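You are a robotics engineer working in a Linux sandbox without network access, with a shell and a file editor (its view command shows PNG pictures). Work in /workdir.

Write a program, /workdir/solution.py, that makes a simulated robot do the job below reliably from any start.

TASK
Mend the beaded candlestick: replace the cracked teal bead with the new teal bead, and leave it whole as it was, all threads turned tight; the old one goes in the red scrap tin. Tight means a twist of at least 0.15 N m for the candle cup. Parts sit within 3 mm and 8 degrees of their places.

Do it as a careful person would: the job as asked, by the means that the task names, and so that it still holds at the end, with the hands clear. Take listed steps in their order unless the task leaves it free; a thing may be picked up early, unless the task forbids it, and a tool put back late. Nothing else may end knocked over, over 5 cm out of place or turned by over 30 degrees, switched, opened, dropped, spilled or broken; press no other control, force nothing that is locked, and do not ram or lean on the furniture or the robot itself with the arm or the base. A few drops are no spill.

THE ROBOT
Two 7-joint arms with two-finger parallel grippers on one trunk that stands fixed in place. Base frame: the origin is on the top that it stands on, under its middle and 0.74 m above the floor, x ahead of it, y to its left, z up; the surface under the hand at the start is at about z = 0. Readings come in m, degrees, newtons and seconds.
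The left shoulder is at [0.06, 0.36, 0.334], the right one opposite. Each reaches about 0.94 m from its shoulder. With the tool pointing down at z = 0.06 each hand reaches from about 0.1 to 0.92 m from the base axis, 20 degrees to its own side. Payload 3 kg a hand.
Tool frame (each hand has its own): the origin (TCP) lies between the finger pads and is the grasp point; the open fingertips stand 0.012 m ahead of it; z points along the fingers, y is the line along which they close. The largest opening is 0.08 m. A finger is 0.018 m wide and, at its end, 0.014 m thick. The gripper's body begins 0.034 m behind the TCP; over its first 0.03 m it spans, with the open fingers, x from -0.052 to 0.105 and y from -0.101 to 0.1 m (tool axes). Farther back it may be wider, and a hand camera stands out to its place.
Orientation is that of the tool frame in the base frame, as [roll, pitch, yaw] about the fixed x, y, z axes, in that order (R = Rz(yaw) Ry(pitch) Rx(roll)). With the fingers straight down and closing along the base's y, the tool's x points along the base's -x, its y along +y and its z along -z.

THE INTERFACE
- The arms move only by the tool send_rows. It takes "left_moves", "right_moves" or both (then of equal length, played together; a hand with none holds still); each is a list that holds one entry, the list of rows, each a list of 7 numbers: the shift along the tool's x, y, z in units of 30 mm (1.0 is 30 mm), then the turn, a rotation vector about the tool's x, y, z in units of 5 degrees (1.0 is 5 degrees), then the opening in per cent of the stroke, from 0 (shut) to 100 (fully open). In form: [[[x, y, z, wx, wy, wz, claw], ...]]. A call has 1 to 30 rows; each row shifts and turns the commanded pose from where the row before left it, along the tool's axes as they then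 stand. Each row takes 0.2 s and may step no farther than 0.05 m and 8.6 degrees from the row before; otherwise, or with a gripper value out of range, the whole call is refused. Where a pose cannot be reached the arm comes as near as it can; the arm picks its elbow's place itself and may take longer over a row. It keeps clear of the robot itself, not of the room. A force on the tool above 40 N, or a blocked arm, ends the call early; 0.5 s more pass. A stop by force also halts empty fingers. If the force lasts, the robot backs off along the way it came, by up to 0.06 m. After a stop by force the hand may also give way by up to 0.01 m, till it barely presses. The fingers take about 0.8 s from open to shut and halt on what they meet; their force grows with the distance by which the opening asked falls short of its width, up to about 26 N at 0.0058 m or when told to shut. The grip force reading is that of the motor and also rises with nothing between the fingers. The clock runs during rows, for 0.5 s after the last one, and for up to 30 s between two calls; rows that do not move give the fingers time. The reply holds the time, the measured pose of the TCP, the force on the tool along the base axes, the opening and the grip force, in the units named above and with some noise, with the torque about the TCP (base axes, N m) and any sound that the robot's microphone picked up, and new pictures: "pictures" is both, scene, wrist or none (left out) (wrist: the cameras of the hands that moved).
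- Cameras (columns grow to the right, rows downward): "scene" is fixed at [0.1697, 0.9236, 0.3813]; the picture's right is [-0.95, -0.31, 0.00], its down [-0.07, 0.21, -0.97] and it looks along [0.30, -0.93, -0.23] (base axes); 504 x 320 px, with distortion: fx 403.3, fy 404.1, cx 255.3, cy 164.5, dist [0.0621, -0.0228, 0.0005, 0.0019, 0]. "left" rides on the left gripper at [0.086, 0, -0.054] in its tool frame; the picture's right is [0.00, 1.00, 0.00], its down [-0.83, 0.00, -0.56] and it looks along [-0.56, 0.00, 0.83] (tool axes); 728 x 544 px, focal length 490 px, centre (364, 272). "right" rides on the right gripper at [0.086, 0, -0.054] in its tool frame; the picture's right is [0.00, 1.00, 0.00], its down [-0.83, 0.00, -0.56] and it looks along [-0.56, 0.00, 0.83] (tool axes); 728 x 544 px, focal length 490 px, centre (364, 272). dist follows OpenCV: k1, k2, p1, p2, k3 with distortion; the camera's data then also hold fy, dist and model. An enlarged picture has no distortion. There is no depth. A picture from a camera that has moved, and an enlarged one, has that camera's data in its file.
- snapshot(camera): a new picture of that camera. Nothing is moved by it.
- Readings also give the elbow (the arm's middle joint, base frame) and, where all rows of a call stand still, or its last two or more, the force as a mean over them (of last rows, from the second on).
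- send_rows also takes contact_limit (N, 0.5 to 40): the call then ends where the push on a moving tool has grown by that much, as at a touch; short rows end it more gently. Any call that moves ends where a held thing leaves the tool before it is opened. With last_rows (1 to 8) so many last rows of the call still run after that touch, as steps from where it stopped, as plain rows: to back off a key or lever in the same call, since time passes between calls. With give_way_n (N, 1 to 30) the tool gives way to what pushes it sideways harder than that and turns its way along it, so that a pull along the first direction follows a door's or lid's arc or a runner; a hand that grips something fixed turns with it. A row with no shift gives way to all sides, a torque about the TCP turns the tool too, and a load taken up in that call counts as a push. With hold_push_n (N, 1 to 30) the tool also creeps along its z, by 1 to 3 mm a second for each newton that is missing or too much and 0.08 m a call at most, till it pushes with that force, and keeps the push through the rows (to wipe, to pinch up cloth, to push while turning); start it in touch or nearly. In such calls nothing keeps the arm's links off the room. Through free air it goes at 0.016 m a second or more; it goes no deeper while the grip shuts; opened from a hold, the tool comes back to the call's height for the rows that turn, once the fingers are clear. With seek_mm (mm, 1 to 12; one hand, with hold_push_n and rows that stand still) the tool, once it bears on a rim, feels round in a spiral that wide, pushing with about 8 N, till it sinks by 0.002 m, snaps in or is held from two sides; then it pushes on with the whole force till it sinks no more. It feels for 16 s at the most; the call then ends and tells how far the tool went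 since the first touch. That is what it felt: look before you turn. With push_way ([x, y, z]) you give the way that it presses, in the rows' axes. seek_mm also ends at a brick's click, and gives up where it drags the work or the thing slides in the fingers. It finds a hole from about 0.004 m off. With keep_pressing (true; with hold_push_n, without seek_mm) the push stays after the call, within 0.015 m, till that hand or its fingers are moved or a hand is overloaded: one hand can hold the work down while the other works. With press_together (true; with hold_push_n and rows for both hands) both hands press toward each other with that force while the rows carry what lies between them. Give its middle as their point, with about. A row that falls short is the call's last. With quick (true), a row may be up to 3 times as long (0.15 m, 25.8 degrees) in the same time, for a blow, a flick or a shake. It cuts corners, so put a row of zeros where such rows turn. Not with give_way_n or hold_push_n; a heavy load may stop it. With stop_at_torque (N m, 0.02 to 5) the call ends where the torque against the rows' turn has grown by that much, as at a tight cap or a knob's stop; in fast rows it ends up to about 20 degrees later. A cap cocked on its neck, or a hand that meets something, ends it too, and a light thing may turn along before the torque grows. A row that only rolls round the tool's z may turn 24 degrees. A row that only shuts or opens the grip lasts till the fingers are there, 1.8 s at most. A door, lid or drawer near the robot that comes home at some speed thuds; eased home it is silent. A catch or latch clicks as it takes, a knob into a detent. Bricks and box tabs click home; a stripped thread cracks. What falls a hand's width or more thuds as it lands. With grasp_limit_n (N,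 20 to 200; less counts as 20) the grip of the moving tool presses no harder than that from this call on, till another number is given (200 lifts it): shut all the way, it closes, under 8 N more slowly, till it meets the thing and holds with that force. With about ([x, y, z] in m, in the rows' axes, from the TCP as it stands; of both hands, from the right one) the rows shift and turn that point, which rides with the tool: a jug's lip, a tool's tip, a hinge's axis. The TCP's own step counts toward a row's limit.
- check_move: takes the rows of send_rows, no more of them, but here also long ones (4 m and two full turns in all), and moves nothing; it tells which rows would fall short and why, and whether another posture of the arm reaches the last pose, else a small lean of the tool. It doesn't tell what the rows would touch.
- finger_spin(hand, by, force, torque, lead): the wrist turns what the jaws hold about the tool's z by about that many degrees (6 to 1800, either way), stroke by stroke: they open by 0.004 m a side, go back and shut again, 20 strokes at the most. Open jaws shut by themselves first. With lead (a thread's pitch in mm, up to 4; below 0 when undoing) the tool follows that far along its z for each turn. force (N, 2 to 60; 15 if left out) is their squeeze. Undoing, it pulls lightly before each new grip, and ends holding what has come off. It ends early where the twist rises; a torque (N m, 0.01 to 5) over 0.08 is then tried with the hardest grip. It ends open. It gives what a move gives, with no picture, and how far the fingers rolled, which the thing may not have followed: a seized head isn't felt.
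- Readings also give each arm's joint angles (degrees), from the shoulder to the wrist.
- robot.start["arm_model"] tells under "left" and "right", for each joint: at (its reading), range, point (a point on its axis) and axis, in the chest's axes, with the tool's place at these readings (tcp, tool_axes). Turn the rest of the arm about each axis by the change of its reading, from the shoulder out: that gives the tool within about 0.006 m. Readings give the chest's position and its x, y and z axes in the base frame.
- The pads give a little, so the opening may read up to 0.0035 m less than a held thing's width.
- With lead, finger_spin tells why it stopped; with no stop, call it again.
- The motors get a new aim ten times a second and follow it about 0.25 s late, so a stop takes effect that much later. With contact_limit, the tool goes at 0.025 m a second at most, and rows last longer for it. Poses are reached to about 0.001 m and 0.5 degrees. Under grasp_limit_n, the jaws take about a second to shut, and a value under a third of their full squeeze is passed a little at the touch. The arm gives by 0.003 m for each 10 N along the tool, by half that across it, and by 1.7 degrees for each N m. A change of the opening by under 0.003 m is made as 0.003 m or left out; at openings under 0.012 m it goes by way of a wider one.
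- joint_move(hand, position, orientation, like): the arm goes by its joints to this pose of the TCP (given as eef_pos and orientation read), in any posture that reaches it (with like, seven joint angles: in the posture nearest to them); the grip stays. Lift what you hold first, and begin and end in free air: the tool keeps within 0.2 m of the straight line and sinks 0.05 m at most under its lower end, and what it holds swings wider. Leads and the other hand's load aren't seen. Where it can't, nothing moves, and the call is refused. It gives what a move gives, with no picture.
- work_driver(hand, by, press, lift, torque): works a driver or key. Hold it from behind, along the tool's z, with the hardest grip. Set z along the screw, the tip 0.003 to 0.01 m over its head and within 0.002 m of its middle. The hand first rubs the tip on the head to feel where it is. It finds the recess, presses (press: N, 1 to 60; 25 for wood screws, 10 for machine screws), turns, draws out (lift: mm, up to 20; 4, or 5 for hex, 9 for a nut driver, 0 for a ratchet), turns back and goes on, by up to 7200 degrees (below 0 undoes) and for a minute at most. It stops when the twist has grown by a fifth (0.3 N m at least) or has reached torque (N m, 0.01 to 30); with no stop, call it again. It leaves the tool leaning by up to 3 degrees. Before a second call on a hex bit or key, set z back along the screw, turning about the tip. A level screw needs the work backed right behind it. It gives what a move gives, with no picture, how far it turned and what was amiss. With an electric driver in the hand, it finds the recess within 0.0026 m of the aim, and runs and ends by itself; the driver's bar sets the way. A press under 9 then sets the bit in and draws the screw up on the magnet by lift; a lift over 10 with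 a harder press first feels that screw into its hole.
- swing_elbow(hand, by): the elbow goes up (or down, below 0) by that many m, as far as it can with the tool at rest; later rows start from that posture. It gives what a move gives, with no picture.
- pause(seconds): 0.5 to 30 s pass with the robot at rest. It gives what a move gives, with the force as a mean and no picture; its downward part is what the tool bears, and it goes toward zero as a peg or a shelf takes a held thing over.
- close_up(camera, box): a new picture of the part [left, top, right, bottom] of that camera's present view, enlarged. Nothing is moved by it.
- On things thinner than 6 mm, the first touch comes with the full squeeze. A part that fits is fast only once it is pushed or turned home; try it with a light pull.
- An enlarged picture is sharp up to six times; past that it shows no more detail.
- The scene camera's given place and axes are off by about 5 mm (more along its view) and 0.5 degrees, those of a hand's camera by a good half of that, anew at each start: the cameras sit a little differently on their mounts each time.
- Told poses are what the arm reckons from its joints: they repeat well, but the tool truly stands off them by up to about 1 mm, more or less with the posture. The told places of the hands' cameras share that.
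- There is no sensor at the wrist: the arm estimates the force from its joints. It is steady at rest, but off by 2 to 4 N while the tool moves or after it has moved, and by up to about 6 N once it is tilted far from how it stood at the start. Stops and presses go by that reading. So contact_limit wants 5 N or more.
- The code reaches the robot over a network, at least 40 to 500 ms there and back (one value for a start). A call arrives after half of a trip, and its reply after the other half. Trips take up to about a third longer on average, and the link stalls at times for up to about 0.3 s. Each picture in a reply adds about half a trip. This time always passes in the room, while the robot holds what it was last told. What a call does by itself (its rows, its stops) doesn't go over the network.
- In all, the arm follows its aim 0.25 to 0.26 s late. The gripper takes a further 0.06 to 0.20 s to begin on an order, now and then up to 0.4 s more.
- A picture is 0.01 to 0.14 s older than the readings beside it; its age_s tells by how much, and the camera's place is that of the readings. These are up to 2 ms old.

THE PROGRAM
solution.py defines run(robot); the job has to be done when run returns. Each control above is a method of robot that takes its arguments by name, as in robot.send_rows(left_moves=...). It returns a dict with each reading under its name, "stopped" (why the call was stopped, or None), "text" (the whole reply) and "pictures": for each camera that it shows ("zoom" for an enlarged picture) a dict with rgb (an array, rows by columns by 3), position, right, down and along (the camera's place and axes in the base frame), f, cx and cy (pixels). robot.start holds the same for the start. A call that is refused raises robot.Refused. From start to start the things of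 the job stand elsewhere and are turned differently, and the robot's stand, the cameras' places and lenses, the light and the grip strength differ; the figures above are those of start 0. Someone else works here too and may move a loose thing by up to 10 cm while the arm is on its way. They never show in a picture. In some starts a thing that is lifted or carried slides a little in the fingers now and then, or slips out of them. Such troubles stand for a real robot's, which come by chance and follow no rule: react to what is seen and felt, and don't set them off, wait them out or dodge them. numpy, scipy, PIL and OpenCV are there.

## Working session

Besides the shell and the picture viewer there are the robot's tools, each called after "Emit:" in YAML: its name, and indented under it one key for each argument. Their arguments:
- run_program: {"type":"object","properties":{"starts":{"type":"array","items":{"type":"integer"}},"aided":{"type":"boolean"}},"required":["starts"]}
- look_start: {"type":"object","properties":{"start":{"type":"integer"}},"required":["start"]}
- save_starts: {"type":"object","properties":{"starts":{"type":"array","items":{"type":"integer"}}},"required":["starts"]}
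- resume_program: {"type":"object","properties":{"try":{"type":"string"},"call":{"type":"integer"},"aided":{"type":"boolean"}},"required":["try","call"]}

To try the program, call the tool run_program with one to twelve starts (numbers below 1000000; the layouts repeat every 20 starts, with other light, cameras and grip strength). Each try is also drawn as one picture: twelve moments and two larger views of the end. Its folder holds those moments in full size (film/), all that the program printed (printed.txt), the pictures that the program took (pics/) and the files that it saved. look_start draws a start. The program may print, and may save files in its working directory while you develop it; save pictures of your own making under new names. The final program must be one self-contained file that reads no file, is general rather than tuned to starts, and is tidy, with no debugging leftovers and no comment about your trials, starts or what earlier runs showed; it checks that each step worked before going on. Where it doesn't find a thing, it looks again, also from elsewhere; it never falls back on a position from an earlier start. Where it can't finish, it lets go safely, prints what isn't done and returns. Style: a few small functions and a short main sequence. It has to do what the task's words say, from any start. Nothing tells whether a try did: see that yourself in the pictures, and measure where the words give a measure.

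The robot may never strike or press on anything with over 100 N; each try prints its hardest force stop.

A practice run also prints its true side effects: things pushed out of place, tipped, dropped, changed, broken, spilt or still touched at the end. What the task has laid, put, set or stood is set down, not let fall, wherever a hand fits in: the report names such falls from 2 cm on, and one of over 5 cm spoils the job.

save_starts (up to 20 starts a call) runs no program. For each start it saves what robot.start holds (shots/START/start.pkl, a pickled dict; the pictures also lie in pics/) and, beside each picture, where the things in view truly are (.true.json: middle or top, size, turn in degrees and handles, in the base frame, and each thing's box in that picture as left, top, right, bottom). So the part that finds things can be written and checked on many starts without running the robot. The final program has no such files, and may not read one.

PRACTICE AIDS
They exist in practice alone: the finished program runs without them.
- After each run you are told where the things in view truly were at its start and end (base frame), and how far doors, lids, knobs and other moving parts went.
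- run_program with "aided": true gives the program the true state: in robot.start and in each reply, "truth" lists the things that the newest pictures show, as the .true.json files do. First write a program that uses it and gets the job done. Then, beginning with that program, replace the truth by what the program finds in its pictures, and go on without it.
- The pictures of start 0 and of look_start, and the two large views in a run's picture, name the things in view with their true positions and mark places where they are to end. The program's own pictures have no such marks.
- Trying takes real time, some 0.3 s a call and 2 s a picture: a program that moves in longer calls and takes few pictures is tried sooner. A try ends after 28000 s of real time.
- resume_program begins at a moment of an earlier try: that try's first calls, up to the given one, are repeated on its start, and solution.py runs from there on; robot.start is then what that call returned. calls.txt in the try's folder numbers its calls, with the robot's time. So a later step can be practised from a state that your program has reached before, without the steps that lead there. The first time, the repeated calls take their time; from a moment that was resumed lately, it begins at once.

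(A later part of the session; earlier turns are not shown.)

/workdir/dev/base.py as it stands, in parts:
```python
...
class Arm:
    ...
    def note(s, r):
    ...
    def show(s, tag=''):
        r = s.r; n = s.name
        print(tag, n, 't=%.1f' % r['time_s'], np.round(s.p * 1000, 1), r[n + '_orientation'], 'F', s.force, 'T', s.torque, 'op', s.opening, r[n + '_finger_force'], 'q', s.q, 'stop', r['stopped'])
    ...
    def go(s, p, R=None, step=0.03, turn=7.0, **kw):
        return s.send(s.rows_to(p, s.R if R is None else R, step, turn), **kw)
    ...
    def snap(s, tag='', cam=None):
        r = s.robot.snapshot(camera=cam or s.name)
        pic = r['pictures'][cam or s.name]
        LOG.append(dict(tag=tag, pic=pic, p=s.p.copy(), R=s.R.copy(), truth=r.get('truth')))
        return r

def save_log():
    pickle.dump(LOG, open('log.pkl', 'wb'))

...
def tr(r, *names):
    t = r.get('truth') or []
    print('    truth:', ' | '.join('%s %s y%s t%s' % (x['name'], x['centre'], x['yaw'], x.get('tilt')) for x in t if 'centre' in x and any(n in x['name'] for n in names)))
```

```bash
cd /workdir; ls runs; grep -E "^(held|turn| right|    truth)" runs/004_start0/printed.txt | cut -c1-230
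```

```text
002_start1
003_start0
004_start0
 right t=5.8 [335.  146.5 259.9] [-180.0, -0.2, -119.8] F [-1.3 -1.1  1.4] T [ 0.16 -0.1   0.08] op 0.0801 0.0 q [ 44.3   9.8  17.8 117.6  -3.7  53.3   3.9] stop None
 right t=8.6 [336.4 146.5 191.9] [180.0, -0.2, -119.9] F [-1.4 -1.2  0.9] T [ 0.14 -0.11  0.05] op 0.0479 0.0 q [ 44.7  16.   17.1 120.5  -6.5  44.6   5.8] stop None
 right t=9.3 [336.3 145.4 192.3] [179.9, 0.5, -119.9] F [-0.9 -1.4 -0.3] T [ 0.14 -0.05 -0.01] op 0.0479 0.0 q [ 44.5  15.5  17.1 121.3  -6.5  43.5   5.6] stop None
held right t=11.8 [335.2 145.8 192.3] [180.0, 0.5, -119.9] F [-2.9  0.9  0.1] T [ 0.05 -0.11  0.03] op 0.0288 26.4 q [ 44.7  15.5  17.1 121.3  -6.6  43.5   5.8] stop None
turn right t=13.2 [335.6 145.6 192.3] [180.0, 0.3, -118.2] F [ 0.7 -2.1  0.4] T [ 0.21  0.04 -0.04] op 0.0288 26.4 q [ 44.4  15.6  17.4 121.1  -6.6  43.8   4.2] stop None
    truth: candlestick foot [0.336, 0.145, 0.093] y-117.0 t0 | drip pan [0.336, 0.146, 0.161] y-117.0 t0 | candle cup [0.336, 0.146, 0.183] y-117.0 t0 | cracked teal bead [0.336, 0.145, 0.1] y-117.0 t0
turn right t=15.3 [335.3 145.3 192.2] [-179.9, 0.5, -116.1] F [ 0.3 -0.2  0.5] T [ 0.11 -0.05 -0.02] op 0.0288 25.8 q [ 44.2  15.5  17.6 121.3  -6.8  43.6   2.2] stop None
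    truth: candlestick foot [0.336, 0.145, 0.093] y-117.0 t0 | drip pan [0.336, 0.145, 0.161] y-117.0 t0 | candle cup [0.336, 0.145, 0.183] y-115.0 t0 | cracked teal bead [0.336, 0.145, 0.1] y-117.0 t0
turn right t=16.6 [335.8 145.1 192.1] [-179.9, 0.4, -114.1] F [-2.4 -1.5  2.2] T [ 0.15 -0.36  0.01] op 0.0288 26.0 q [ 43.9  15.6  17.9 121.3  -6.9  43.6   0.2] stop None
    truth: candlestick foot [0.336, 0.145, 0.093] y-116.0 t0 | drip pan [0.336, 0.145, 0.161] y-116.0 t0 | candle cup [0.336, 0.145, 0.183] y-113.0 t0 | cracked teal bead [0.336, 0.145, 0.1] y-116.0 t0
turn right t=18.0 [336.  145.8 192.1] [180.0, 0.3, -112.3] F [-1.3 -1.7  1.1] T [ 0.35 -0.35  0.  ] op 0.0288 25.7 q [ 43.6  15.7  18.2 121.   -6.9  43.9  -1.6] stop None
    truth: candlestick foot [0.337, 0.146, 0.093] y-115.0 t0 | drip pan [0.337, 0.146, 0.161] y-115.0 t0 | candle cup [0.337, 0.146, 0.183] y-111.0 t0 | cracked teal bead [0.337, 0.146, 0.1] y-115.0 t0
turn right t=19.4 [336.  145.8 192.1] [-180.0, 0.3, -110.3] F [-1.  -0.5  1.2] T [ 0.1  -0.05  0.03] op 0.0288 25.8 q [ 43.4  15.8  18.4 121.   -7.   43.9  -3.5] stop None
    truth: candlestick foot [0.337, 0.146, 0.093] y-115.0 t0 | drip pan [0.337, 0.146, 0.161] y-115.0 t0 | candle cup [0.337, 0.146, 0.183] y-109.0 t0 | cracked teal bead [0.337, 0.146, 0.1] y-115.0 t0
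turn right t=20.7 [336.  145.8 192.1] [180.0, 0.3, -108.2] F [ 0.2 -1.4  0.3] T [ 0.17  0.06 -0.03] op 0.0288 26.1 q [ 43.1  15.8  18.7 121.   -7.1  43.9  -5.6] stop None
    truth: candlestick foot [0.337, 0.146, 0.093] y-115.0 t0 | drip pan [0.337, 0.146, 0.161] y-115.0 t0 | candle cup [0.337, 0.146, 0.183] y-107.0 t0 | cracked teal bead [0.337, 0.146, 0.1] y-115.0 t0
turn right t=22.1 [336.  145.8 192.1] [180.0, 0.3, -106.0] F [-1.2 -1.4  0.1] T [ 0.22 -0.1   0.01] op 0.0288 26.1 q [ 42.8  15.8  19.  121.   -7.2  43.9  -7.6] stop None
    truth: candlestick foot [0.337, 0.146, 0.093] y-115.0 t0 | drip pan [0.337, 0.146, 0.161] y-114.0 t0 | candle cup [0.337, 0.146, 0.183] y-104.0 t0 | cracked teal bead [0.337, 0.146, 0.1] y-115.0 t0
turn right t=23.4 [336.  145.7 192.1] [-180.0, 0.3, -104.3] F [-0.9 -2.2 -0.8] T [ 0.34 -0.09  0.08] op 0.0288 26.9 q [ 42.5  15.8  19.2 121.   -7.3  43.9  -9.4] stop None
    truth: candlestick foot [0.337, 0.146, 0.093] y-115.0 t0 | drip pan [0.337, 0.146, 0.161] y-114.0 t0 | candle cup [0.337, 0.146, 0.183] y-103.0 t0 | cracked teal bead [0.337, 0.146, 0.1] y-115.0 t0
turn right t=25.6 [336.1 145.8 192.2] [-180.0, 0.3, -74.3] F [-0.2 -1.   2.3] T [ 0.16 -0.12  0.03] op 0.0288 25.6 q [ 38.5  16.3  23.4 120.9  -8.9  44.2 -38.3] stop None
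    truth: candlestick foot [0.337, 0.146, 0.093] y-115.0 t0 | drip pan [0.337, 0.146, 0.161] y-114.0 t0 | candle cup [0.337, 0.146, 0.183] y-73.0 t0 | cracked teal bead [0.337, 0.146, 0.1] y-115.0 t0
```

```bash
cd /workdir/dev && cat > e3.py <<'EOF'
def brief(r):
    print('    >>', ' / '.join(l for l in r['text'].split('\n') if not l.startswith(('left_', 'right_', 'chest', 'time_s'))), '| keys', [k for k in r if not k.startswith(('left_', 'right_', 'chest'))])
def run(robot):
    R, L = Arm(robot, 'right'), Arm(robot, 'left')
    for i in range(8):
        r = R.note(robot.finger_spin(hand='right', by=-360, force=15, lead=-1.25)); R.show('spin'); brief(r)
        r = R.snap('spin', 'scene'); tr(r, 'foot', 'cup', 'pan')
        if R.opening < 0.031: break
    R.claw = 0
    r = R.go(R.p + [0, 0, 0.03], step=0.005, pictures='both'); R.show('lift'); brief(r); tr(r, 'foot', 'cup', 'pan')
    save_log()
EOF
cat base.py e3.py > ../solution.py
```

```text
(no output)
```

Emit:
resume_program:
  try: "004_start0"
  call: 17
  aided: true

```text
start 0: the program ran to its end; ended at 243 s after 15 calls; force stops 0; side effects: candle cup is still touched; picture: runs/005_start0/film.png
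truly, at the start (base frame, m): candlestick foot middle [0.336, 0.146, 0.093], turned -118.0 degrees; brass spacer middle [0.336, 0.146, 0.041], turned -118.0 degrees; large white bead middle [0.336, 0.146, 0.064], turned -118.0 degrees; new teal bead middle [0.32, 0.331, 0.03], turned -97.0 degrees; brass spacer middle [0.336, 0.146, 0.123], turned -118.0 degrees; large orange bead middle [0.336, 0.146, 0.142], turned -118.0 degrees; drip pan middle [0.336, 0.146, 0.161], turned -118.0 degrees; candle cup middle [0.336, 0.146, 0.183], turned -118.0 degrees; cracked teal bead middle [0.336, 0.146, 0.1], turned -118.0 degrees; candlestick leaflet middle [0.618, 0.148, 0.133], turned -91.0 degrees; red scrap tin middle [0.336, -0.054, 0.026], turned -97.0 degrees; repair board middle [0.321, 0.16, 0.012], turned -97.0 degrees
truly, at the end (base frame, m): candlestick foot middle [0.337, 0.144, 0.093], turned 46.0 degrees; brass spacer middle [0.337, 0.144, 0.041], turned 46.0 degrees; large white bead middle [0.337, 0.144, 0.064], turned 46.0 degrees; new teal bead middle [0.32, 0.331, 0.03], turned -97.0 degrees; brass spacer middle [0.337, 0.144, 0.123], turned 46.0 degrees; large orange bead middle [0.337, 0.144, 0.142], turned 46.0 degrees; drip pan middle [0.337, 0.144, 0.162], turned 46.0 degrees; candle cup middle [0.336, 0.143, 0.225], turned 90.0 degrees; cracked teal bead middle [0.337, 0.144, 0.1], turned 46.0 degrees; scrap tin top [0.336, -0.054, 0.016], turned -97.0 degrees; repair board middle [0.321, 0.16, 0.012], turned -97.0 degrees; red scrap tin middle [0.336, -0.054, 0.026], turned -97.0 degrees; candlestick leaflet middle [0.618, 0.148, 0.133], turned -91.0 degrees
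 | candle cup [0.336, 0.146, 0.187] y-72.0 t0
spin right t=149.6 [335.8 145.8 197.8] [-180.0, -0.3, 106.3] F [-0.7 -1.8  1.5] T [ 0.1  -0.12  0.  ] op 0.0448 0.1 q [   1.8   30.1   63.1  119.1  -34.6   51.6 -201.8] stop None
    >> fingers rolled: -360.0 / strokes: 3 | keys ['stopped', 'text', 'time_s', 'fingers rolled', 'strokes', 'truth', 'pictures']
    truth: candlestick foot [0.336, 0.146, 0.093] y-114.0 t0 | drip pan [0.336, 0.146, 0.162] y-114.0 t0 | candle cup [0.336, 0.146, 0.188] y-71.0 t0
spin right t=182.8 [335.6 145.5 199.6] [179.9, 0.1, 106.0] F [-1.5 -3.3  1.5] T [ 0.34 -0.19  0.  ] op 0.0448 0.0 q [   1.5   30.4   63.7  118.8  -35.1   52.4 -201.1] stop None
    >> fingers rolled: -360.0 / strokes: 3 | keys ['stopped', 'text', 'time_s', 'fingers rolled', 'strokes', 'truth', 'pictures']
    truth: candlestick foot [0.336, 0.146, 0.093] y-114.0 t0 | drip pan [0.336, 0.146, 0.162] y-114.0 t0 | candle cup [0.336, 0.146, 0.189] y-71.0 t0
spin right t=216.2 [335.3 145.6 200.9] [-180.0, 0.1, 106.0] F [-0.5 -0.7  2.3] T [ 0.19 -0.05  0.15] op 0.0448 0.2 q [   1.1   30.6   64.2  118.7  -35.2   52.7 -201. ] stop None
    >> fingers rolled: -360.0 / strokes: 3 | keys ['stopped', 'text', 'time_s', 'fingers rolled', 'strokes', 'truth', 'pictures']
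    truth: candlestick foot [0.336, 0.145, 0.093] y-114.0 t0 | drip pan [0.336, 0.145, 0.162] y-114.0 t0 | candle cup [0.336, 0.145, 0.19] y-71.0 t0
spin right t=241.4 [335.7 144.1 204.9] [179.8, -0.2, 106.0] F [-1.  -0.1  0.5] T [-0.01 -0.05  0.  ] op 0.028 25.7 q [ 1.000e-01  2.990e+01  6.510e+01  1.192e+02 -3.480e+01  5.240e+01
 -2.013e+02] stop it has come off its thread and is still held
    >> fingers rolled: -181.0 / strokes: 3 / stopped: it has come off its thread and is still held | keys ['stopped', 'text', 'time_s', 'fingers rolled', 'strokes', 'truth', 'pictures']
    truth: candlestick foot [0.337, 0.144, 0.093] y46.0 t0 | drip pan [0.337, 0.144, 0.162] y46.0 t0 | candle cup [0.336, 0.143, 0.195] y90.0 t0
lift right t=243.3 [335.3 143.7 234.7] [179.8, -0.2, 106.0] F [-0.5 -0.6 -0.1] T [ 0.12 -0.02  0.01] op 0.028 26.2 q [  -3.9   28.6   70.1  118.2  -32.9   55.8 -202.4] stop None
    >> right joints allow a turn about the tool's z of: [340.0, -20.0] | keys ['stopped', 'text', 'time_s', "right joints allow a turn about the tool's z of", 'truth', 'pictures']
    truth: candlestick foot [0.337, 0.144, 0.093] y46.0 t0 | drip pan [0.337, 0.144, 0.162] y46.0 t0 | candle cup [0.336, 0.143, 0.225] y90.0 t0
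```

```bash
cd /workdir; d=$(ls -d runs/* | tail -1); echo $d; cut -c1-420 $d/printed.txt
```

```text
runs/005_start0
spin right t=51.1 [335.9 145.8 193.9] [-179.9, 0.0, 106.1] F [ 0.8 -1.5  1.3] T [ 0.16  0.15 -0.01] op 0.0448 0.0 q [   6.9   26.7   57.1  119.4  -29.7   49.5 -204.7] stop None
    >> fingers rolled: -360.0 / strokes: 3 | keys ['stopped', 'text', 'time_s', 'fingers rolled', 'strokes', 'truth', 'pictures']
    truth: candlestick foot [0.336, 0.146, 0.093] y-114.0 t0 | drip pan [0.336, 0.146, 0.162] y-114.0 t0 | candle cup [0.336, 0.146, 0.184] y-72.0 t0
spin right t=84.1 [335.8 146.4 195.2] [179.9, 0.3, 106.1] F [-0.2  1.2  0.7] T [-0.09  0.04  0.02] op 0.0448 0.0 q [   4.8   28.3   59.8  119.   -32.4   50.8 -202.9] stop None
    >> fingers rolled: -360.0 / strokes: 3 | keys ['stopped', 'text', 'time_s', 'fingers rolled', 'strokes', 'truth', 'pictures']
    truth: candlestick foot [0.336, 0.146, 0.093] y-114.0 t0 | drip pan [0.336, 0.146, 0.162] y-114.0 t0 | candle cup [0.336, 0.146, 0.185] y-72.0 t0
spin right t=117.0 [335.9 145.8 196.4] [179.8, 0.1, 106.3] F [-2.4  0.8 -1.3] T [ 0.02 -0.21  0.04] op 0.0448 0.0 q [   3.1   29.3   61.7  119.1  -33.8   51.2 -202.3] stop None
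    >> fingers rolled: -360.0 / strokes: 3 | keys ['stopped', 'text', 'time_s', 'fingers rolled', 'strokes', 'truth', 'pictures']
    truth: candlestick foot [0.336, 0.146, 0.093] y-114.0 t0 | drip pan [0.336, 0.146, 0.162] y-114.0 t0 | candle cup [0.336, 0.146, 0.187] y-72.0 t0
spin right t=149.6 [335.8 145.8 197.8] [-180.0, -0.3, 106.3] F [-0.7 -1.8  1.5] T [ 0.1  -0.12  0.  ] op 0.0448 0.1 q [   1.8   30.1   63.1  119.1  -34.6   51.6 -201.8] stop None
    >> fingers rolled: -360.0 / strokes: 3 | keys ['stopped', 'text', 'time_s', 'fingers rolled', 'strokes', 'truth', 'pictures']
    truth: candlestick foot [0.336, 0.146, 0.093] y-114.0 t0 | drip pan [0.336, 0.146, 0.162] y-114.0 t0 | candle cup [0.336, 0.146, 0.188] y-71.0 t0
spin right t=182.8 [335.6 145.5 199.6] [179.9, 0.1, 106.0] F [-1.5 -3.3  1.5] T [ 0.34 -0.19  0.  ] op 0.0448 0.0 q [   1.5   30.4   63.7  118.8  -35.1   52.4 -201.1] stop None
    >> fingers rolled: -360.0 / strokes: 3 | keys ['stopped', 'text', 'time_s', 'fingers rolled', 'strokes', 'truth', 'pictures']
    truth: candlestick foot [0.336, 0.146, 0.093] y-114.0 t0 | drip pan [0.336, 0.146, 0.162] y-114.0 t0 | candle cup [0.336, 0.146, 0.189] y-71.0 t0
spin right t=216.2 [335.3 145.6 200.9] [-180.0, 0.1, 106.0] F [-0.5 -0.7  2.3] T [ 0.19 -0.05  0.15] op 0.0448 0.2 q [   1.1   30.6   64.2  118.7  -35.2   52.7 -201. ] stop None
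    >> fingers rolled: -360.0 / strokes: 3 | keys ['stopped', 'text', 'time_s', 'fingers rolled', 'strokes', 'truth', 'pictures']
    truth: candlestick foot [0.336, 0.145, 0.093] y-114.0 t0 | drip pan [0.336, 0.145, 0.162] y-114.0 t0 | candle cup [0.336, 0.145, 0.19] y-71.0 t0
spin right t=241.4 [335.7 144.1 204.9] [179.8, -0.2, 106.0] F [-1.  -0.1  0.5] T [-0.01 -0.05  0.  ] op 0.028 25.7 q [ 1.000e-01  2.990e+01  6.510e+01  1.192e+02 -3.480e+01  5.240e+01
 -2.013e+02] stop it has come off its thread and is still held
    >> fingers rolled: -181.0 / strokes: 3 / stopped: it has come off its thread and is still held | keys ['stopped', 'text', 'time_s', 'fingers rolled', 'strokes', 'truth', 'pictures']
    truth: candlestick foot [0.337, 0.144, 0.093] y46.0 t0 | drip pan [0.337, 0.144, 0.162] y46.0 t0 | candle cup [0.336, 0.143, 0.195] y90.0 t0
lift right t=243.3 [335.3 143.7 234.7] [179.8, -0.2, 106.0] F [-0.5 -0.6 -0.1] T [ 0.12 -0.02  0.01] op 0.028 26.2 q [  -3.9   28.6   70.1  118.2  -32.9   55.8 -202.4] stop None
    >> right joints allow a turn about the tool's z of: [340.0, -20.0] | keys ['stopped', 'text', 'time_s', "right joints allow a turn about the tool's z of", 'truth', 'pictures']
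    truth: candlestick foot [0.337, 0.144, 0.093] y46.0 t0 | drip pan [0.337, 0.144, 0.162] y46.0 t0 | candle cup [0.336, 0.143, 0.225] y90.0 t0
```

```bash
cd /workdir; cat runs/005_start0/calls.txt | tail -5; ls runs/005_start0/pics; ls -la --time-style=full-iso runs/005_start0 | head -12
```

```text
28 216.2 s finger_spin
29 216.2 s snapshot
30 241.4 s finger_spin
31 241.5 s snapshot
32 243.3 s send_rows
022_right.json
022_right.png
022_scene.json
022_scene.png
025_scene.json
025_scene.png
028_scene.json
028_scene.png
031_scene.json
031_scene.png
034_scene.json
034_scene.png
037_scene.json
037_scene.png
040_scene.json
040_scene.png
043_scene.json
043_scene.png
044_right.json
044_right.png
044_scene.json
044_scene.png
total 4744
drwxr-xr-x 4 agent agent    4096 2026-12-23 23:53:02.186308102 +0000 .
drwxr-xr-x 6 agent agent    4096 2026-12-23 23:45:13.550288335 +0000 ..
-rw-r--r-- 1 agent agent     643 1970-01-01 00:00:00.000000000 +0000 calls.txt
drwxr-xr-x 2 agent agent    4096 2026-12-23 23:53:02.174308101 +0000 film
-rw-r--r-- 1 agent agent 1423115 1970-01-01 00:00:00.000000000 +0000 film.png
-rw-r--r-- 1 agent agent 3403569 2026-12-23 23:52:30.036947284 +0000 log.pkl
drwxr-xr-x 2 agent agent    4096 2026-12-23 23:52:30.004409331 +0000 pics
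-rw-r--r-- 1 agent agent    3824 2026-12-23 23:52:30.030306745 +0000 printed.txt
-rw-r--r-- 1 agent agent    3704 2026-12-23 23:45:13.557577660 +0000 solution.py
```

View /workdir/runs/005_start0/film.png

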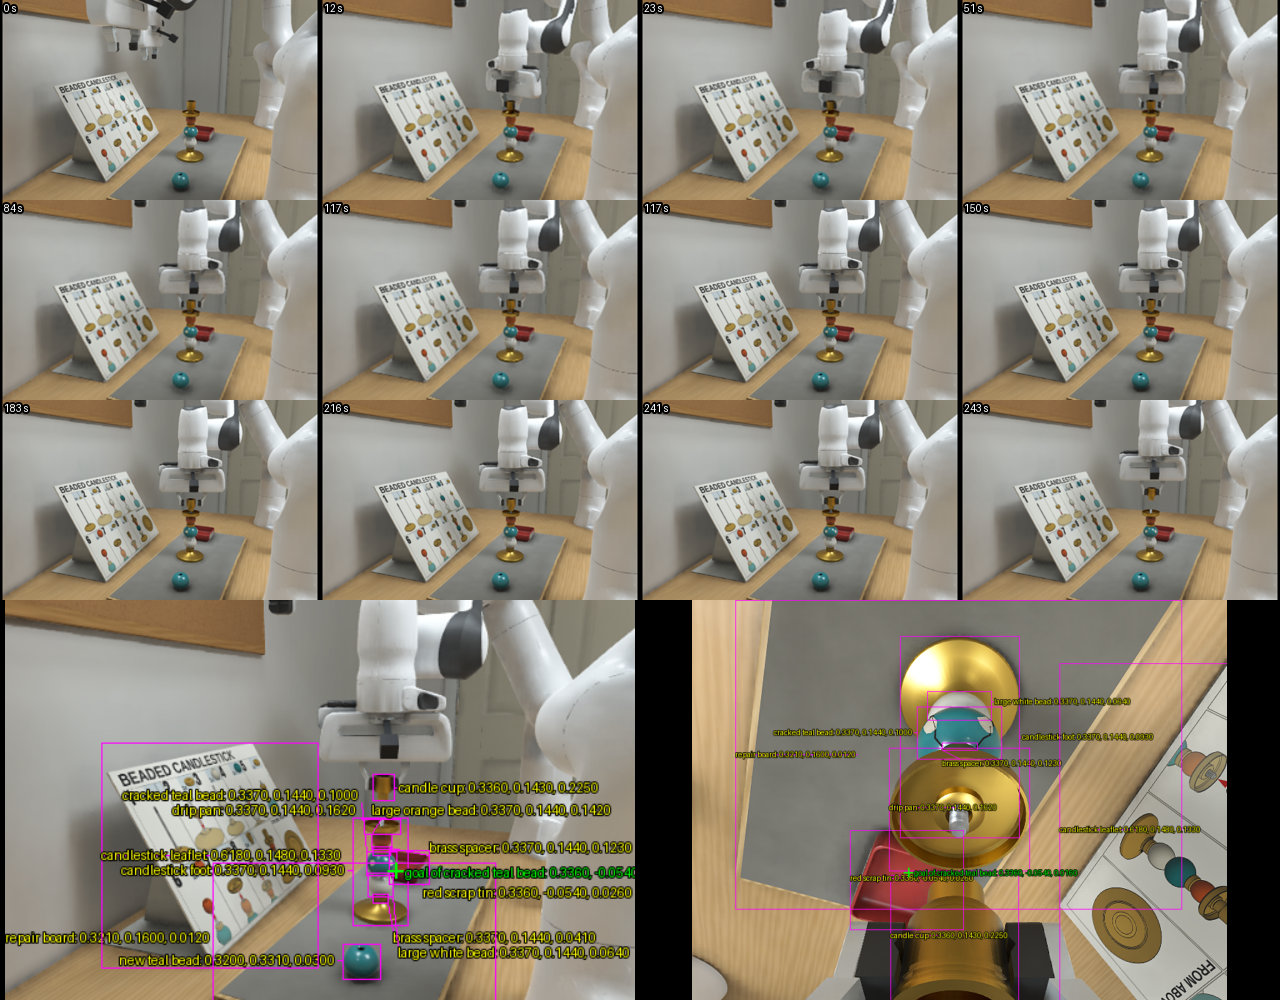

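View /workdir/runs/005_start0/pics/044_right.png

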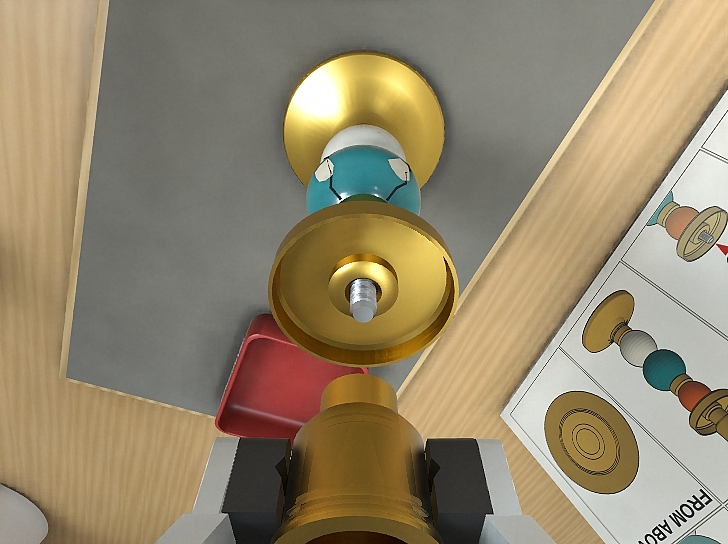

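```bash
cd /workdir/dev && cat > base.py <<'EOF'
import pickle
import numpy as np
from scipy.spatial.transform import Rotation as Rot

def tool_axes(heading, tilt=0.0):
    """Camera on the side `heading` (deg); fingers swung toward that side by tilt."""
    return Rot.from_euler('ZY', [heading, -tilt], degrees=True).as_matrix() @ np.diag([1., -1., -1.])

LOG = []
class Arm:
    def __init__(s, robot, name):
        s.robot, s.name = robot, name
        s.note(robot.start)
        s.cp, s.cR = s.p, s.R
        s.claw = 0.0 if robot.start[name + '_finger_force'] > 5 else s.opening / 0.0008
        s.claw = min(s.claw, 100)
    def note(s, r):
        n = s.name
        s.r = r
        s.p = np.array(r[n + '_eef_pos'])
        s.R = Rot.from_euler('xyz', r[n + '_orientation'], degrees=True).as_matrix()
        s.q = np.array(r[n + '_joint angles'])
        s.opening = r[n + '_opening']
        s.force = np.array(r.get(n + '_mean force', r[n + '_force']))
        s.torque = np.array(r[n + '_wrist_torque'])
        return r
    def show(s, tag=''):
        r = s.r; n = s.name
        f = lambda v, k=1: '[' + ' '.join(('%.' + str(k) + 'f') % x for x in v) + ']'
        extra = ' / '.join(l for l in r['text'].split('\n') if not l.startswith(('left_', 'right_', 'chest', 'time_s', 'right joints', 'left joints')))
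        print(tag, n[0], 't=%.1f' % r['time_s'], f(s.p * 1000), 'e', f((s.p - s.cp) * 1000), f(np.degrees(Rot.from_matrix(s.R @ s.cR.T).as_rotvec())), 'F', f(s.force), 'T', f(s.torque, 2), 'op', s.opening, r[n + '_finger_force'], 'q', f(s.q, 0), extra)
    def rows_to(s, p, R, step=0.03, turn=7.0, n=None):
        dp = np.array(p) - s.cp
        w = Rot.from_matrix(s.cR.T @ R).as_rotvec()
        if n is None:
            n = max(1, int(np.ceil(np.linalg.norm(dp) / step)), int(np.ceil(np.degrees(np.linalg.norm(w)) / turn)))
        rows = []
        for i in range(n):
            Ri = s.cR @ Rot.from_rotvec(w * i / n).as_matrix()
            rows.append([*(Ri.T @ dp / n / 0.03), *(np.degrees(w) / n / 5), s.claw])
        return rows
    def send(s, rows, **kw):
        for i in range(0, len(rows), 30):
            part = [[float(v) for v in row] for row in rows[i:i + 30]]
            r = s.note(s.robot.send_rows(**{s.name + '_moves': [part]}, **kw))
            for row in part:
                s.cp = s.cp + s.cR @ np.array(row[:3]) * 0.03
                s.cR = s.cR @ Rot.from_rotvec(np.radians(row[3:6]) * 5).as_matrix()
            s.claw = part[-1][6]
            if r['stopped'] or 'hold_push_n' in kw or 'give_way_n' in kw:
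                s.cp, s.cR = s.p, s.R
            if r['stopped']:
                break
        return r
    def go(s, p, R=None, step=0.03, turn=7.0, **kw):
        return s.send(s.rows_to(p, s.cR if R is None else R, step, turn), **kw)
    def jump(s, p, R, like=None):
        kw = {} if like is None else {'like': [float(v) for v in like]}
        s.cp, s.cR = np.array(p, float), R
        return s.note(s.robot.joint_move(hand=s.name, position=[float(v) for v in p], orientation=[float(v) for v in Rot.from_matrix(R).as_euler('xyz', degrees=True)], **kw))
    def grip(s, claw, **kw):
        return s.send([[0, 0, 0, 0, 0, 0, claw]], **kw)
    def snap(s, tag='', cam=None):
        r = s.robot.snapshot(camera=cam or s.name)
        pic = r['pictures'][cam or s.name]
        LOG.append(dict(tag=tag, pic=pic, p=s.p.copy(), R=s.R.copy(), truth=r.get('truth')))
        return r

def roll(deg, dz, claw, per=24.0):
    n = int(np.ceil(abs(deg) / per - 1e-9))
    return [[0, 0, dz / n / 0.03, 0, 0, deg / n / 5, claw]] * n
def still(claw, n=1):
    return [[0, 0, 0, 0, 0, 0, claw]] * n

def save_log():
    pickle.dump(LOG, open('log.pkl', 'wb'))

def tr(r, *names):
    t = r.get('truth') or []
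    print('      ~', ' | '.join('%s %s y%d t%s' % (x['name'].split()[-2][:4] + x['name'].split()[-1][:3], [int(round(v * 1000)) for v in x['centre']], x['yaw'], x.get('tilt')) for x in t if 'centre' in x and any(n in x['name'] for n in names)))
EOF
cat > e4.py <<'EOF'
def run(robot):
    R, L = Arm(robot, 'right'), Arm(robot, 'left')
    R.cR = tool_axes(-74.3, 0); R.cR = R.R
    r = R.send(still(50) + roll(108, 0, 50)); R.show('back')
    for i in range(12):
        rows = still(0) + roll(-240, -0.0004, 0)
        if i < 11:
            rows += still(48) + roll(240, -0.0004, 48)
        r = R.send(rows); R.show('undo%d' % i); tr(r, 'foot', 'cup')
    r = R.go(R.cp + [0, 0, 0.02], step=0.005); R.show('lift'); tr(r, 'foot', 'cup', 'pan')
    r = R.send(roll(120, 0, 0) + still(0, 3)); R.show('up'); tr(r, 'foot', 'cup', 'pan')
    save_log()
EOF
cat base.py e4.py > ../solution.py
```

```text
(no output)
```

Emit:
resume_program:
  try: "004_start0"
  call: 17
  aided: true

```text
start 0: the program ran to its end; ended at 95 s after 15 calls; force stops 0; side effects: candle cup is still touched; picture: runs/006_start0/film.png
truly, at the start (base frame, m): candlestick foot middle [0.336, 0.146, 0.093], turned -118.0 degrees; brass spacer middle [0.336, 0.146, 0.041], turned -118.0 degrees; large white bead middle [0.336, 0.146, 0.064], turned -118.0 degrees; new teal bead middle [0.32, 0.331, 0.03], turned -97.0 degrees; brass spacer middle [0.336, 0.146, 0.123], turned -118.0 degrees; large orange bead middle [0.336, 0.146, 0.142], turned -118.0 degrees; drip pan middle [0.336, 0.146, 0.161], turned -118.0 degrees; candle cup middle [0.336, 0.146, 0.183], turned -118.0 degrees; cracked teal bead middle [0.336, 0.146, 0.1], turned -118.0 degrees; candlestick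 leaflet middle [0.618, 0.148, 0.133], turned -91.0 degrees; red scrap tin middle [0.336, -0.054, 0.026], turned -97.0 degrees; repair board middle [0.321, 0.16, 0.012], turned -97.0 degrees
truly, at the end (base frame, m): candlestick foot middle [0.336, 0.146, 0.093], turned -114.0 degrees; brass spacer middle [0.336, 0.146, 0.041], turned -114.0 degrees; large white bead middle [0.336, 0.146, 0.064], turned -114.0 degrees; new teal bead middle [0.32, 0.331, 0.03], turned -97.0 degrees; brass spacer middle [0.336, 0.146, 0.123], turned -114.0 degrees; large orange bead middle [0.336, 0.146, 0.142], turned -114.0 degrees; drip pan middle [0.336, 0.146, 0.162], turned -114.0 degrees; candle cup middle [0.337, 0.145, 0.21], turned 151.0 degrees; cracked teal bead middle [0.336, 0.146, 0.1], turned -114.0 degrees; repair board middle [0.321, 0.16, 0.012], turned -97.0 degrees; red scrap tin middle [0.336, -0.054, 0.026], turned -97.0 degrees; candlestick leaflet middle [0.618, 0.148, 0.133], turned -91.0 degrees
=50.0 [336.8 145.8 193.1] e [0.6 0.0 -2.4] [0.0 -0.1 -0.3] F [-0.5 -0.3 0.7] T [0.00 -0.13 0.05] op 0.0378 0.1 q [51 15 10 121 -4 44 66] 
      ~ candfoo [336, 146, 93] y-114 t0 | candcup [336, 146, 186] y158 t0
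undo4 r t=55.5 [335.7 145.3 192.2] e [-0.5 -0.5 -4.1] [0.1 -0.2 -0.1] F [-0.4 0.6 2.8] T [-0.02 0.04 0.08] op 0.0384 0.0 q [52 15 9 121 -3 44 66] 
      ~ candfoo [336, 146, 93] y-114 t0 | candcup [336, 146, 187] y33 t0
undo5 r t=61.1 [336.4 145.5 192.9] e [0.2 -0.3 -4.2] [0.1 -0.2 -0.2] F [-1.3 -2.1 2.7] T [0.18 -0.15 -0.07] op 0.0386 0.0 q [54 15 7 121 -2 44 66] 
      ~ candfoo [336, 146, 93] y-114 t0 | candcup [336, 146, 188] y-88 t0
undo6 r t=66.5 [336.2 145.6 192.8] e [-0.0 -0.2 -5.1] [0.1 -0.3 -0.1] F [-1.5 0.4 0.3] T [0.03 -0.14 0.05] op 0.0386 0.1 q [52 15 9 121 -4 44 66] 
      ~ candfoo [336, 146, 93] y-114 t0 | candcup [336, 146, 189] y151 t0
undo7 r t=72.0 [336.5 145.8 192.8] e [0.3 0.0 -5.9] [0.1 -0.2 -0.5] F [-1.3 -0.9 0.9] T [0.12 -0.15 -0.01] op 0.0386 0.1 q [52 15 10 121 -4 44 66] 
      ~ candfoo [336, 146, 93] y-114 t0 | candcup [336, 146, 190] y32 t0
undo8 r t=77.4 [335.8 145.5 192.6] e [-0.4 -0.3 -6.9] [0.1 -0.2 -0.4] F [0.3 -1.3 1.0] T [0.10 0.04 0.05] op 0.0386 0.0 q [53 15 9 121 -3 44 66] 
      ~ candfoo [336, 146, 93] y-114 t0 | candcup [336, 146, 190] y-90 t0
undo9 r t=83.1 [336.2 145.5 192.9] e [-0.0 -0.3 -7.4] [0.2 -0.3 -0.2] F [-1.2 0.1 0.5] T [0.14 -0.12 0.06] op 0.0386 0.0 q [55 15 6 121 -2 43 65] 
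      ~ candfoo [336, 146, 93] y-114 t0 | candcup [337, 145, 190] y150 t0
undo10 r t=88.5 [336.4 145.5 192.9] e [0.2 -0.3 -8.2] [0.0 0.0 -0.4] F [-2.2 -2.2 1.0] T [0.23 -0.19 0.09] op 0.0386 0.0 q [53 15 8 121 -3 44 66] 
      ~ candfoo [336, 146, 93] y-114 t0 | candcup [336, 146, 190] y31 t0
undo11 r t=91.6 [336.0 145.5 193.0] e [-0.2 -0.3 -8.5] [0.2 -0.1 0.3] F [-1.8 -1.5 4.0] T [-0.07 0.05 0.07] op 0.0286 26.2 q [23 19 40 121 -17 45 -165] 
      ~ candfoo [336, 146, 93] y-114 t0 | candcup [337, 146, 190] y-89 t1
lift r t=93.0 [335.8 145.4 211.8] e [-0.4 -0.4 -9.7] [0.2 -0.2 0.1] F [-1.4 -1.5 0.3] T [0.18 -0.15 0.04] op 0.0286 26.0 q [22 17 41 120 -15 47 -166] 
      ~ candfoo [336, 146, 93] y-114 t0 | drippan [336, 146, 162] y-114 t0 | candcup [336, 146, 210] y-89 t1
up r t=95.1 [336.2 145.9 212.5] e [-0.0 0.1 -9.0] [0.2 -0.3 0.4] F [-0.7 -2.0 0.9] T [0.44 -0.14 -0.05] op 0.0286 25.6 q [36 14 26 120 -9 46 -51] 
      ~ candfoo [336, 146, 93] y-114 t0 | drippan [336, 146, 162] y-114 t0 | candcup [337, 145, 210] y151 t1
```

```bash
cd /workdir; d=$(ls -d runs/* | tail -1); echo $d; cut -c1-300 $d/printed.txt; tail -2 $d/calls.txt
```

```text
runs/006_start0
back r t=28.4 [335.7 145.9 192.9] e [-0.5 0.1 0.6] [0.1 -0.1 0.2] F [-2.1 -1.4 -0.3] T [0.20 -0.18 0.03] op 0.0398 0.0 q [51 15 11 121 -4 44 66] 
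undo0 r t=33.7 [336.3 145.1 192.8] e [0.1 -0.7 -0.3] [0.2 -0.3 -0.2] F [1.1 -1.6 0.2] T [0.22 0.19 0.04] op 0.0384 0.0 q [52 15 10 121 -4 43 66] 
      ~ candfoo [336, 146, 93] y-115 t0 | candcup [336, 146, 184] y165 t0
undo1 r t=39.3 [336.3 146.0 192.9] e [0.1 0.2 -1.0] [0.1 -0.3 -0.5] F [-1.5 0.0 1.8] T [-0.02 -0.12 0.09] op 0.0381 0.1 q [51 15 11 121 -4 44 67] 
      ~ candfoo [336, 146, 93] y-114 t0 | candcup [336, 146, 185] y40 t0
undo2 r t=44.6 [336.4 145.7 192.9] e [0.2 -0.1 -1.8] [0.1 0.1 -0.3] F [-0.5 -1.7 2.2] T [0.19 -0.07 0.07] op 0.0381 0.1 q [52 15 9 121 -3 44 66] 
      ~ candfoo [336, 146, 93] y-114 t0 | candcup [336, 146, 185] y-79 t0
undo3 r t=50.0 [336.8 145.8 193.1] e [0.6 0.0 -2.4] [0.0 -0.1 -0.3] F [-0.5 -0.3 0.7] T [0.00 -0.13 0.05] op 0.0378 0.1 q [51 15 10 121 -4 44 66] 
      ~ candfoo [336, 146, 93] y-114 t0 | candcup [336, 146, 186] y158 t0
undo4 r t=55.5 [335.7 145.3 192.2] e [-0.5 -0.5 -4.1] [0.1 -0.2 -0.1] F [-0.4 0.6 2.8] T [-0.02 0.04 0.08] op 0.0384 0.0 q [52 15 9 121 -3 44 66] 
      ~ candfoo [336, 146, 93] y-114 t0 | candcup [336, 146, 187] y33 t0
undo5 r t=61.1 [336.4 145.5 192.9] e [0.2 -0.3 -4.2] [0.1 -0.2 -0.2] F [-1.3 -2.1 2.7] T [0.18 -0.15 -0.07] op 0.0386 0.0 q [54 15 7 121 -2 44 66] 
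      ~ candfoo [336, 146, 93] y-114 t0 | candcup [336, 146, 188] y-88 t0
undo6 r t=66.5 [336.2 145.6 192.8] e [-0.0 -0.2 -5.1] [0.1 -0.3 -0.1] F [-1.5 0.4 0.3] T [0.03 -0.14 0.05] op 0.0386 0.1 q [52 15 9 121 -4 44 66] 
      ~ candfoo [336, 146, 93] y-114 t0 | candcup [336, 146, 189] y151 t0
undo7 r t=72.0 [336.5 145.8 192.8] e [0.3 0.0 -5.9] [0.1 -0.2 -0.5] F [-1.3 -0.9 0.9] T [0.12 -0.15 -0.01] op 0.0386 0.1 q [52 15 10 121 -4 44 66] 
      ~ candfoo [336, 146, 93] y-114 t0 | candcup [336, 146, 190] y32 t0
undo8 r t=77.4 [335.8 145.5 192.6] e [-0.4 -0.3 -6.9] [0.1 -0.2 -0.4] F [0.3 -1.3 1.0] T [0.10 0.04 0.05] op 0.0386 0.0 q [53 15 9 121 -3 44 66] 
      ~ candfoo [336, 146, 93] y-114 t0 | candcup [336, 146, 190] y-90 t0
undo9 r t=83.1 [336.2 145.5 192.9] e [-0.0 -0.3 -7.4] [0.2 -0.3 -0.2] F [-1.2 0.1 0.5] T [0.14 -0.12 0.06] op 0.0386 0.0 q [55 15 6 121 -2 43 65] 
      ~ candfoo [336, 146, 93] y-114 t0 | candcup [337, 145, 190] y150 t0
undo10 r t=88.5 [336.4 145.5 192.9] e [0.2 -0.3 -8.2] [0.0 0.0 -0.4] F [-2.2 -2.2 1.0] T [0.23 -0.19 0.09] op 0.0386 0.0 q [53 15 8 121 -3 44 66] 
      ~ candfoo [336, 146, 93] y-114 t0 | candcup [336, 146, 190] y31 t0
undo11 r t=91.6 [336.0 145.5 193.0] e [-0.2 -0.3 -8.5] [0.2 -0.1 0.3] F [-1.8 -1.5 4.0] T [-0.07 0.05 0.07] op 0.0286 26.2 q [23 19 40 121 -17 45 -165] 
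      ~ candfoo [336, 146, 93] y-114 t0 | candcup [337, 146, 190] y-89 t1
lift r t=93.0 [335.8 145.4 211.8] e [-0.4 -0.4 -9.7] [0.2 -0.2 0.1] F [-1.4 -1.5 0.3] T [0.18 -0.15 0.04] op 0.0286 26.0 q [22 17 41 120 -15 47 -166] 
      ~ candfoo [336, 146, 93] y-114 t0 | drippan [336, 146, 162] y-114 t0 | candcup [336, 146, 210] y-89 t1
up r t=95.1 [336.2 145.9 212.5] e [-0.0 0.1 -9.0] [0.2 -0.3 0.4] F [-0.7 -2.0 0.9] T [0.44 -0.14 -0.05] op 0.0286 25.6 q [36 14 26 120 -9 46 -51] 
      ~ candfoo [336, 146, 93] y-114 t0 | drippan [336, 146, 162] y-114 t0 | candcup [337, 145, 210] y151 t1
31 93.0 s send_rows
32 95.1 s send_rows
```

```bash
cd /workdir/dev && cat > e5.py <<'EOF'
def run(robot):
    R, L = Arm(robot, 'right'), Arm(robot, 'left')
    for u in (0.004, 0.006, 0.014):
        L.send([[0, 0, -u, 0, 0, 0, 100]] * 20); L.show('small %g' % u); L.cp = L.p
    R.cR = tool_axes(np.degrees(np.arctan2(R.R[1, 0], R.R[0, 0])), 0) if 0 else R.R
    r = R.send(roll(-120, 0, 0)); R.show('wound')
    r = R.go([0.336, 0.146, 0.195], step=0.005); R.show('down'); tr(r, 'foot', 'cup')
    r = R.send(still(0, 3), hold_push_n=6); R.show('push'); tr(r, 'foot', 'cup')
    for i in range(13):
        r = R.send(roll(240, 0, 0), hold_push_n=12, stop_at_torque=0.2); R.show('do%d' % i); tr(r, 'foot', 'cup')
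        if r['stopped']: break
        r = R.send(still(48) + roll(-240, 0, 48) + still(0))
    for i in range(2):
        r = R.send(still(0, 3)); R.show('rest'); tr(r, 'foot', 'cup')
    save_log()
EOF
cat base.py e5.py > ../solution.py
```

```text
(no output)
```

Emit:
resume_program:
  try: "006_start0"
  call: 32
  aided: true

```text
start 0: the program ran to its end; ended at 140 s after 15 calls; force stops 0; side effects: candle pan is still touched; candle cup is still touched; picture: runs/007_start0/film.png
truly, at the start (base frame, m): candlestick foot middle [0.336, 0.146, 0.093], turned -118.0 degrees; brass spacer middle [0.336, 0.146, 0.041], turned -118.0 degrees; large white bead middle [0.336, 0.146, 0.064], turned -118.0 degrees; new teal bead middle [0.32, 0.331, 0.03], turned -97.0 degrees; brass spacer middle [0.336, 0.146, 0.123], turned -118.0 degrees; large orange bead middle [0.336, 0.146, 0.142], turned -118.0 degrees; drip pan middle [0.336, 0.146, 0.161], turned -118.0 degrees; candle cup middle [0.336, 0.146, 0.183], turned -118.0 degrees; cracked teal bead middle [0.336, 0.146, 0.1], turned -118.0 degrees; candlestick leaflet middle [0.618, 0.148, 0.133], turned -91.0 degrees; red scrap tin middle [0.336, -0.054, 0.026], turned -97.0 degrees; repair board middle [0.321, 0.16, 0.012], turned -97.0 degrees
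truly, at the end (base frame, m): candlestick foot middle [0.336, 0.146, 0.093], turned -114.0 degrees; brass spacer middle [0.336, 0.146, 0.041], turned -114.0 degrees; large white bead middle [0.336, 0.146, 0.064], turned -114.0 degrees; new teal bead middle [0.32, 0.331, 0.03], turned -97.0 degrees; brass spacer middle [0.336, 0.146, 0.123], turned -114.0 degrees; large orange bead middle [0.336, 0.146, 0.142], turned -115.0 degrees; drip pan middle [0.337, 0.146, 0.161], turned -9.0 degrees; candle cup middle [0.336, 0.146, 0.188], turned -161.0 degrees; cracked teal bead middle [0.336, 0.146, 0.1], turned -114.0 degrees; repair board middle [0.321, 0.16, 0.012], turned -97.0 degrees; red scrap tin middle [0.336, -0.054, 0.026], turned -97.0 degrees; candlestick leaflet middle [0.618, 0.148, 0.133], turned -91.0 degrees
small 0.004 l t=99.7 [349.7 550.1 451.6] e [0.3 0.0 -0.5] [0.0 0.0 0.0] F [1.0 0.6 -1.0] T [0.01 0.08 -0.04] op 0.0801 0.0 q [-15 -40 -14 137 -9 83 -24] 
small 0.006 l t=104.2 [349.4 550.3 455.2] e [-0.3 0.2 -0.0] [0.0 0.0 0.0] F [1.2 0.6 -0.9] T [-0.09 0.22 -0.10] op 0.0801 0.0 q [-15 -40 -14 136 -9 83 -24] 
small 0.014 l t=108.8 [349.5 550.1 463.3] e [0.1 -0.2 -0.3] [0.0 0.0 0.0] F [1.3 0.7 -2.2] T [-0.26 0.17 0.01] op 0.0801 0.0 q [-14 -40 -14 135 -9 84 -24] 
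wound r t=110.6 [336.2 145.3 212.8] e [-0.1 -0.5 0.3] [-0.2 0.3 -0.5] F [-1.8 -0.3 0.7] T [0.07 -0.12 -0.09] op 0.0286 26.1 q [23 17 40 120 -14 48 -166] 
down r t=112.0 [335.9 146.2 195.0] e [-0.1 0.2 0.0] [-0.2 0.3 0.0] F [-0.3 -0.3 -1.2] T [0.04 -0.05 0.09] op 0.0286 26.1 q [23 19 39 120 -16 46 -166] 
      ~ candfoo [336, 146, 93] y-114 t0 | candcup [337, 146, 192] y-89 t0
push r t=113.2 [335.5 145.8 193.0] e [0.0 0.0 0.0] [0.0 0.0 0.0] F [-2.6 -2.6 4.9] T [0.04 -0.23 0.06] op 0.0286 26.1 q [23 19 39 121 -17 45 -165] 
      ~ candfoo [336, 146, 93] y-114 t0 | candcup [336, 146, 190] y-89 t0
do0 r t=116.6 [336.5 146.1 191.6] e [0.0 0.0 0.0] [0.0 0.0 0.0] F [-2.4 -5.4 12.1] T [0.28 -0.09 -0.02] op 0.0286 26.4 q [54 15 8 121 -3 44 66] 
      ~ candfoo [336, 146, 93] y-114 t0 | candcup [336, 146, 189] y31 t0
do1 r t=124.2 [336.4 146.5 185.4] e [0.0 0.0 0.0] [0.0 0.0 0.0] F [-0.1 -6.6 11.0] T [0.24 -0.12 0.06] op 0.0286 26.0 q [53 16 9 121 -4 43 66] 
      ~ candfoo [336, 146, 93] y-114 t0 | candcup [336, 146, 189] y151 t0
do2 r t=132.1 [336.3 146.4 179.4] e [0.0 0.0 0.0] [0.0 0.0 0.0] F [0.2 -1.1 13.5] T [-0.35 -0.05 0.00] op 0.0255 26.0 q [52 16 9 121 -4 42 66] 
      ~ candfoo [336, 146, 93] y-114 t0 | candcup [336, 146, 188] y-89 t0
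do3 r t=137.7 [336.5 146.2 179.3] e [0.0 0.0 0.0] [0.0 0.0 0.0] F [-1.1 -1.3 3.8] T [0.03 0.05 0.09] op 0.0255 25.6 q [28 20 34 121 -16 44 -93] stopped in row 4 (right hand): the torque grew by the amount asked; the commanded pose is now the measured one
      ~ candfoo [336, 146, 93] y-114 t0 | candcup [336, 146, 188] y-161 t0
rest r t=138.8 [336.5 146.3 179.3] e [0.0 0.1 0.0] [0.0 0.0 0.0] F [-1.0 -1.6 3.4] T [0.01 0.06 0.09] op 0.0255 26.0 q [28 20 34 121 -16 44 -93] 
      ~ candfoo [336, 146, 93] y-114 t0 | candcup [336, 146, 188] y-161 t0
rest r t=140.0 [336.5 146.3 179.3] e [0.0 0.1 0.0] [0.0 0.0 0.0] F [-1.1 -1.7 3.2] T [0.00 0.08 0.09] op 0.0255 25.8 q [28 20 34 121 -16 44 -93] 
      ~ candfoo [336, 146, 93] y-114 t0 | candcup [336, 146, 188] y-161 t0
```

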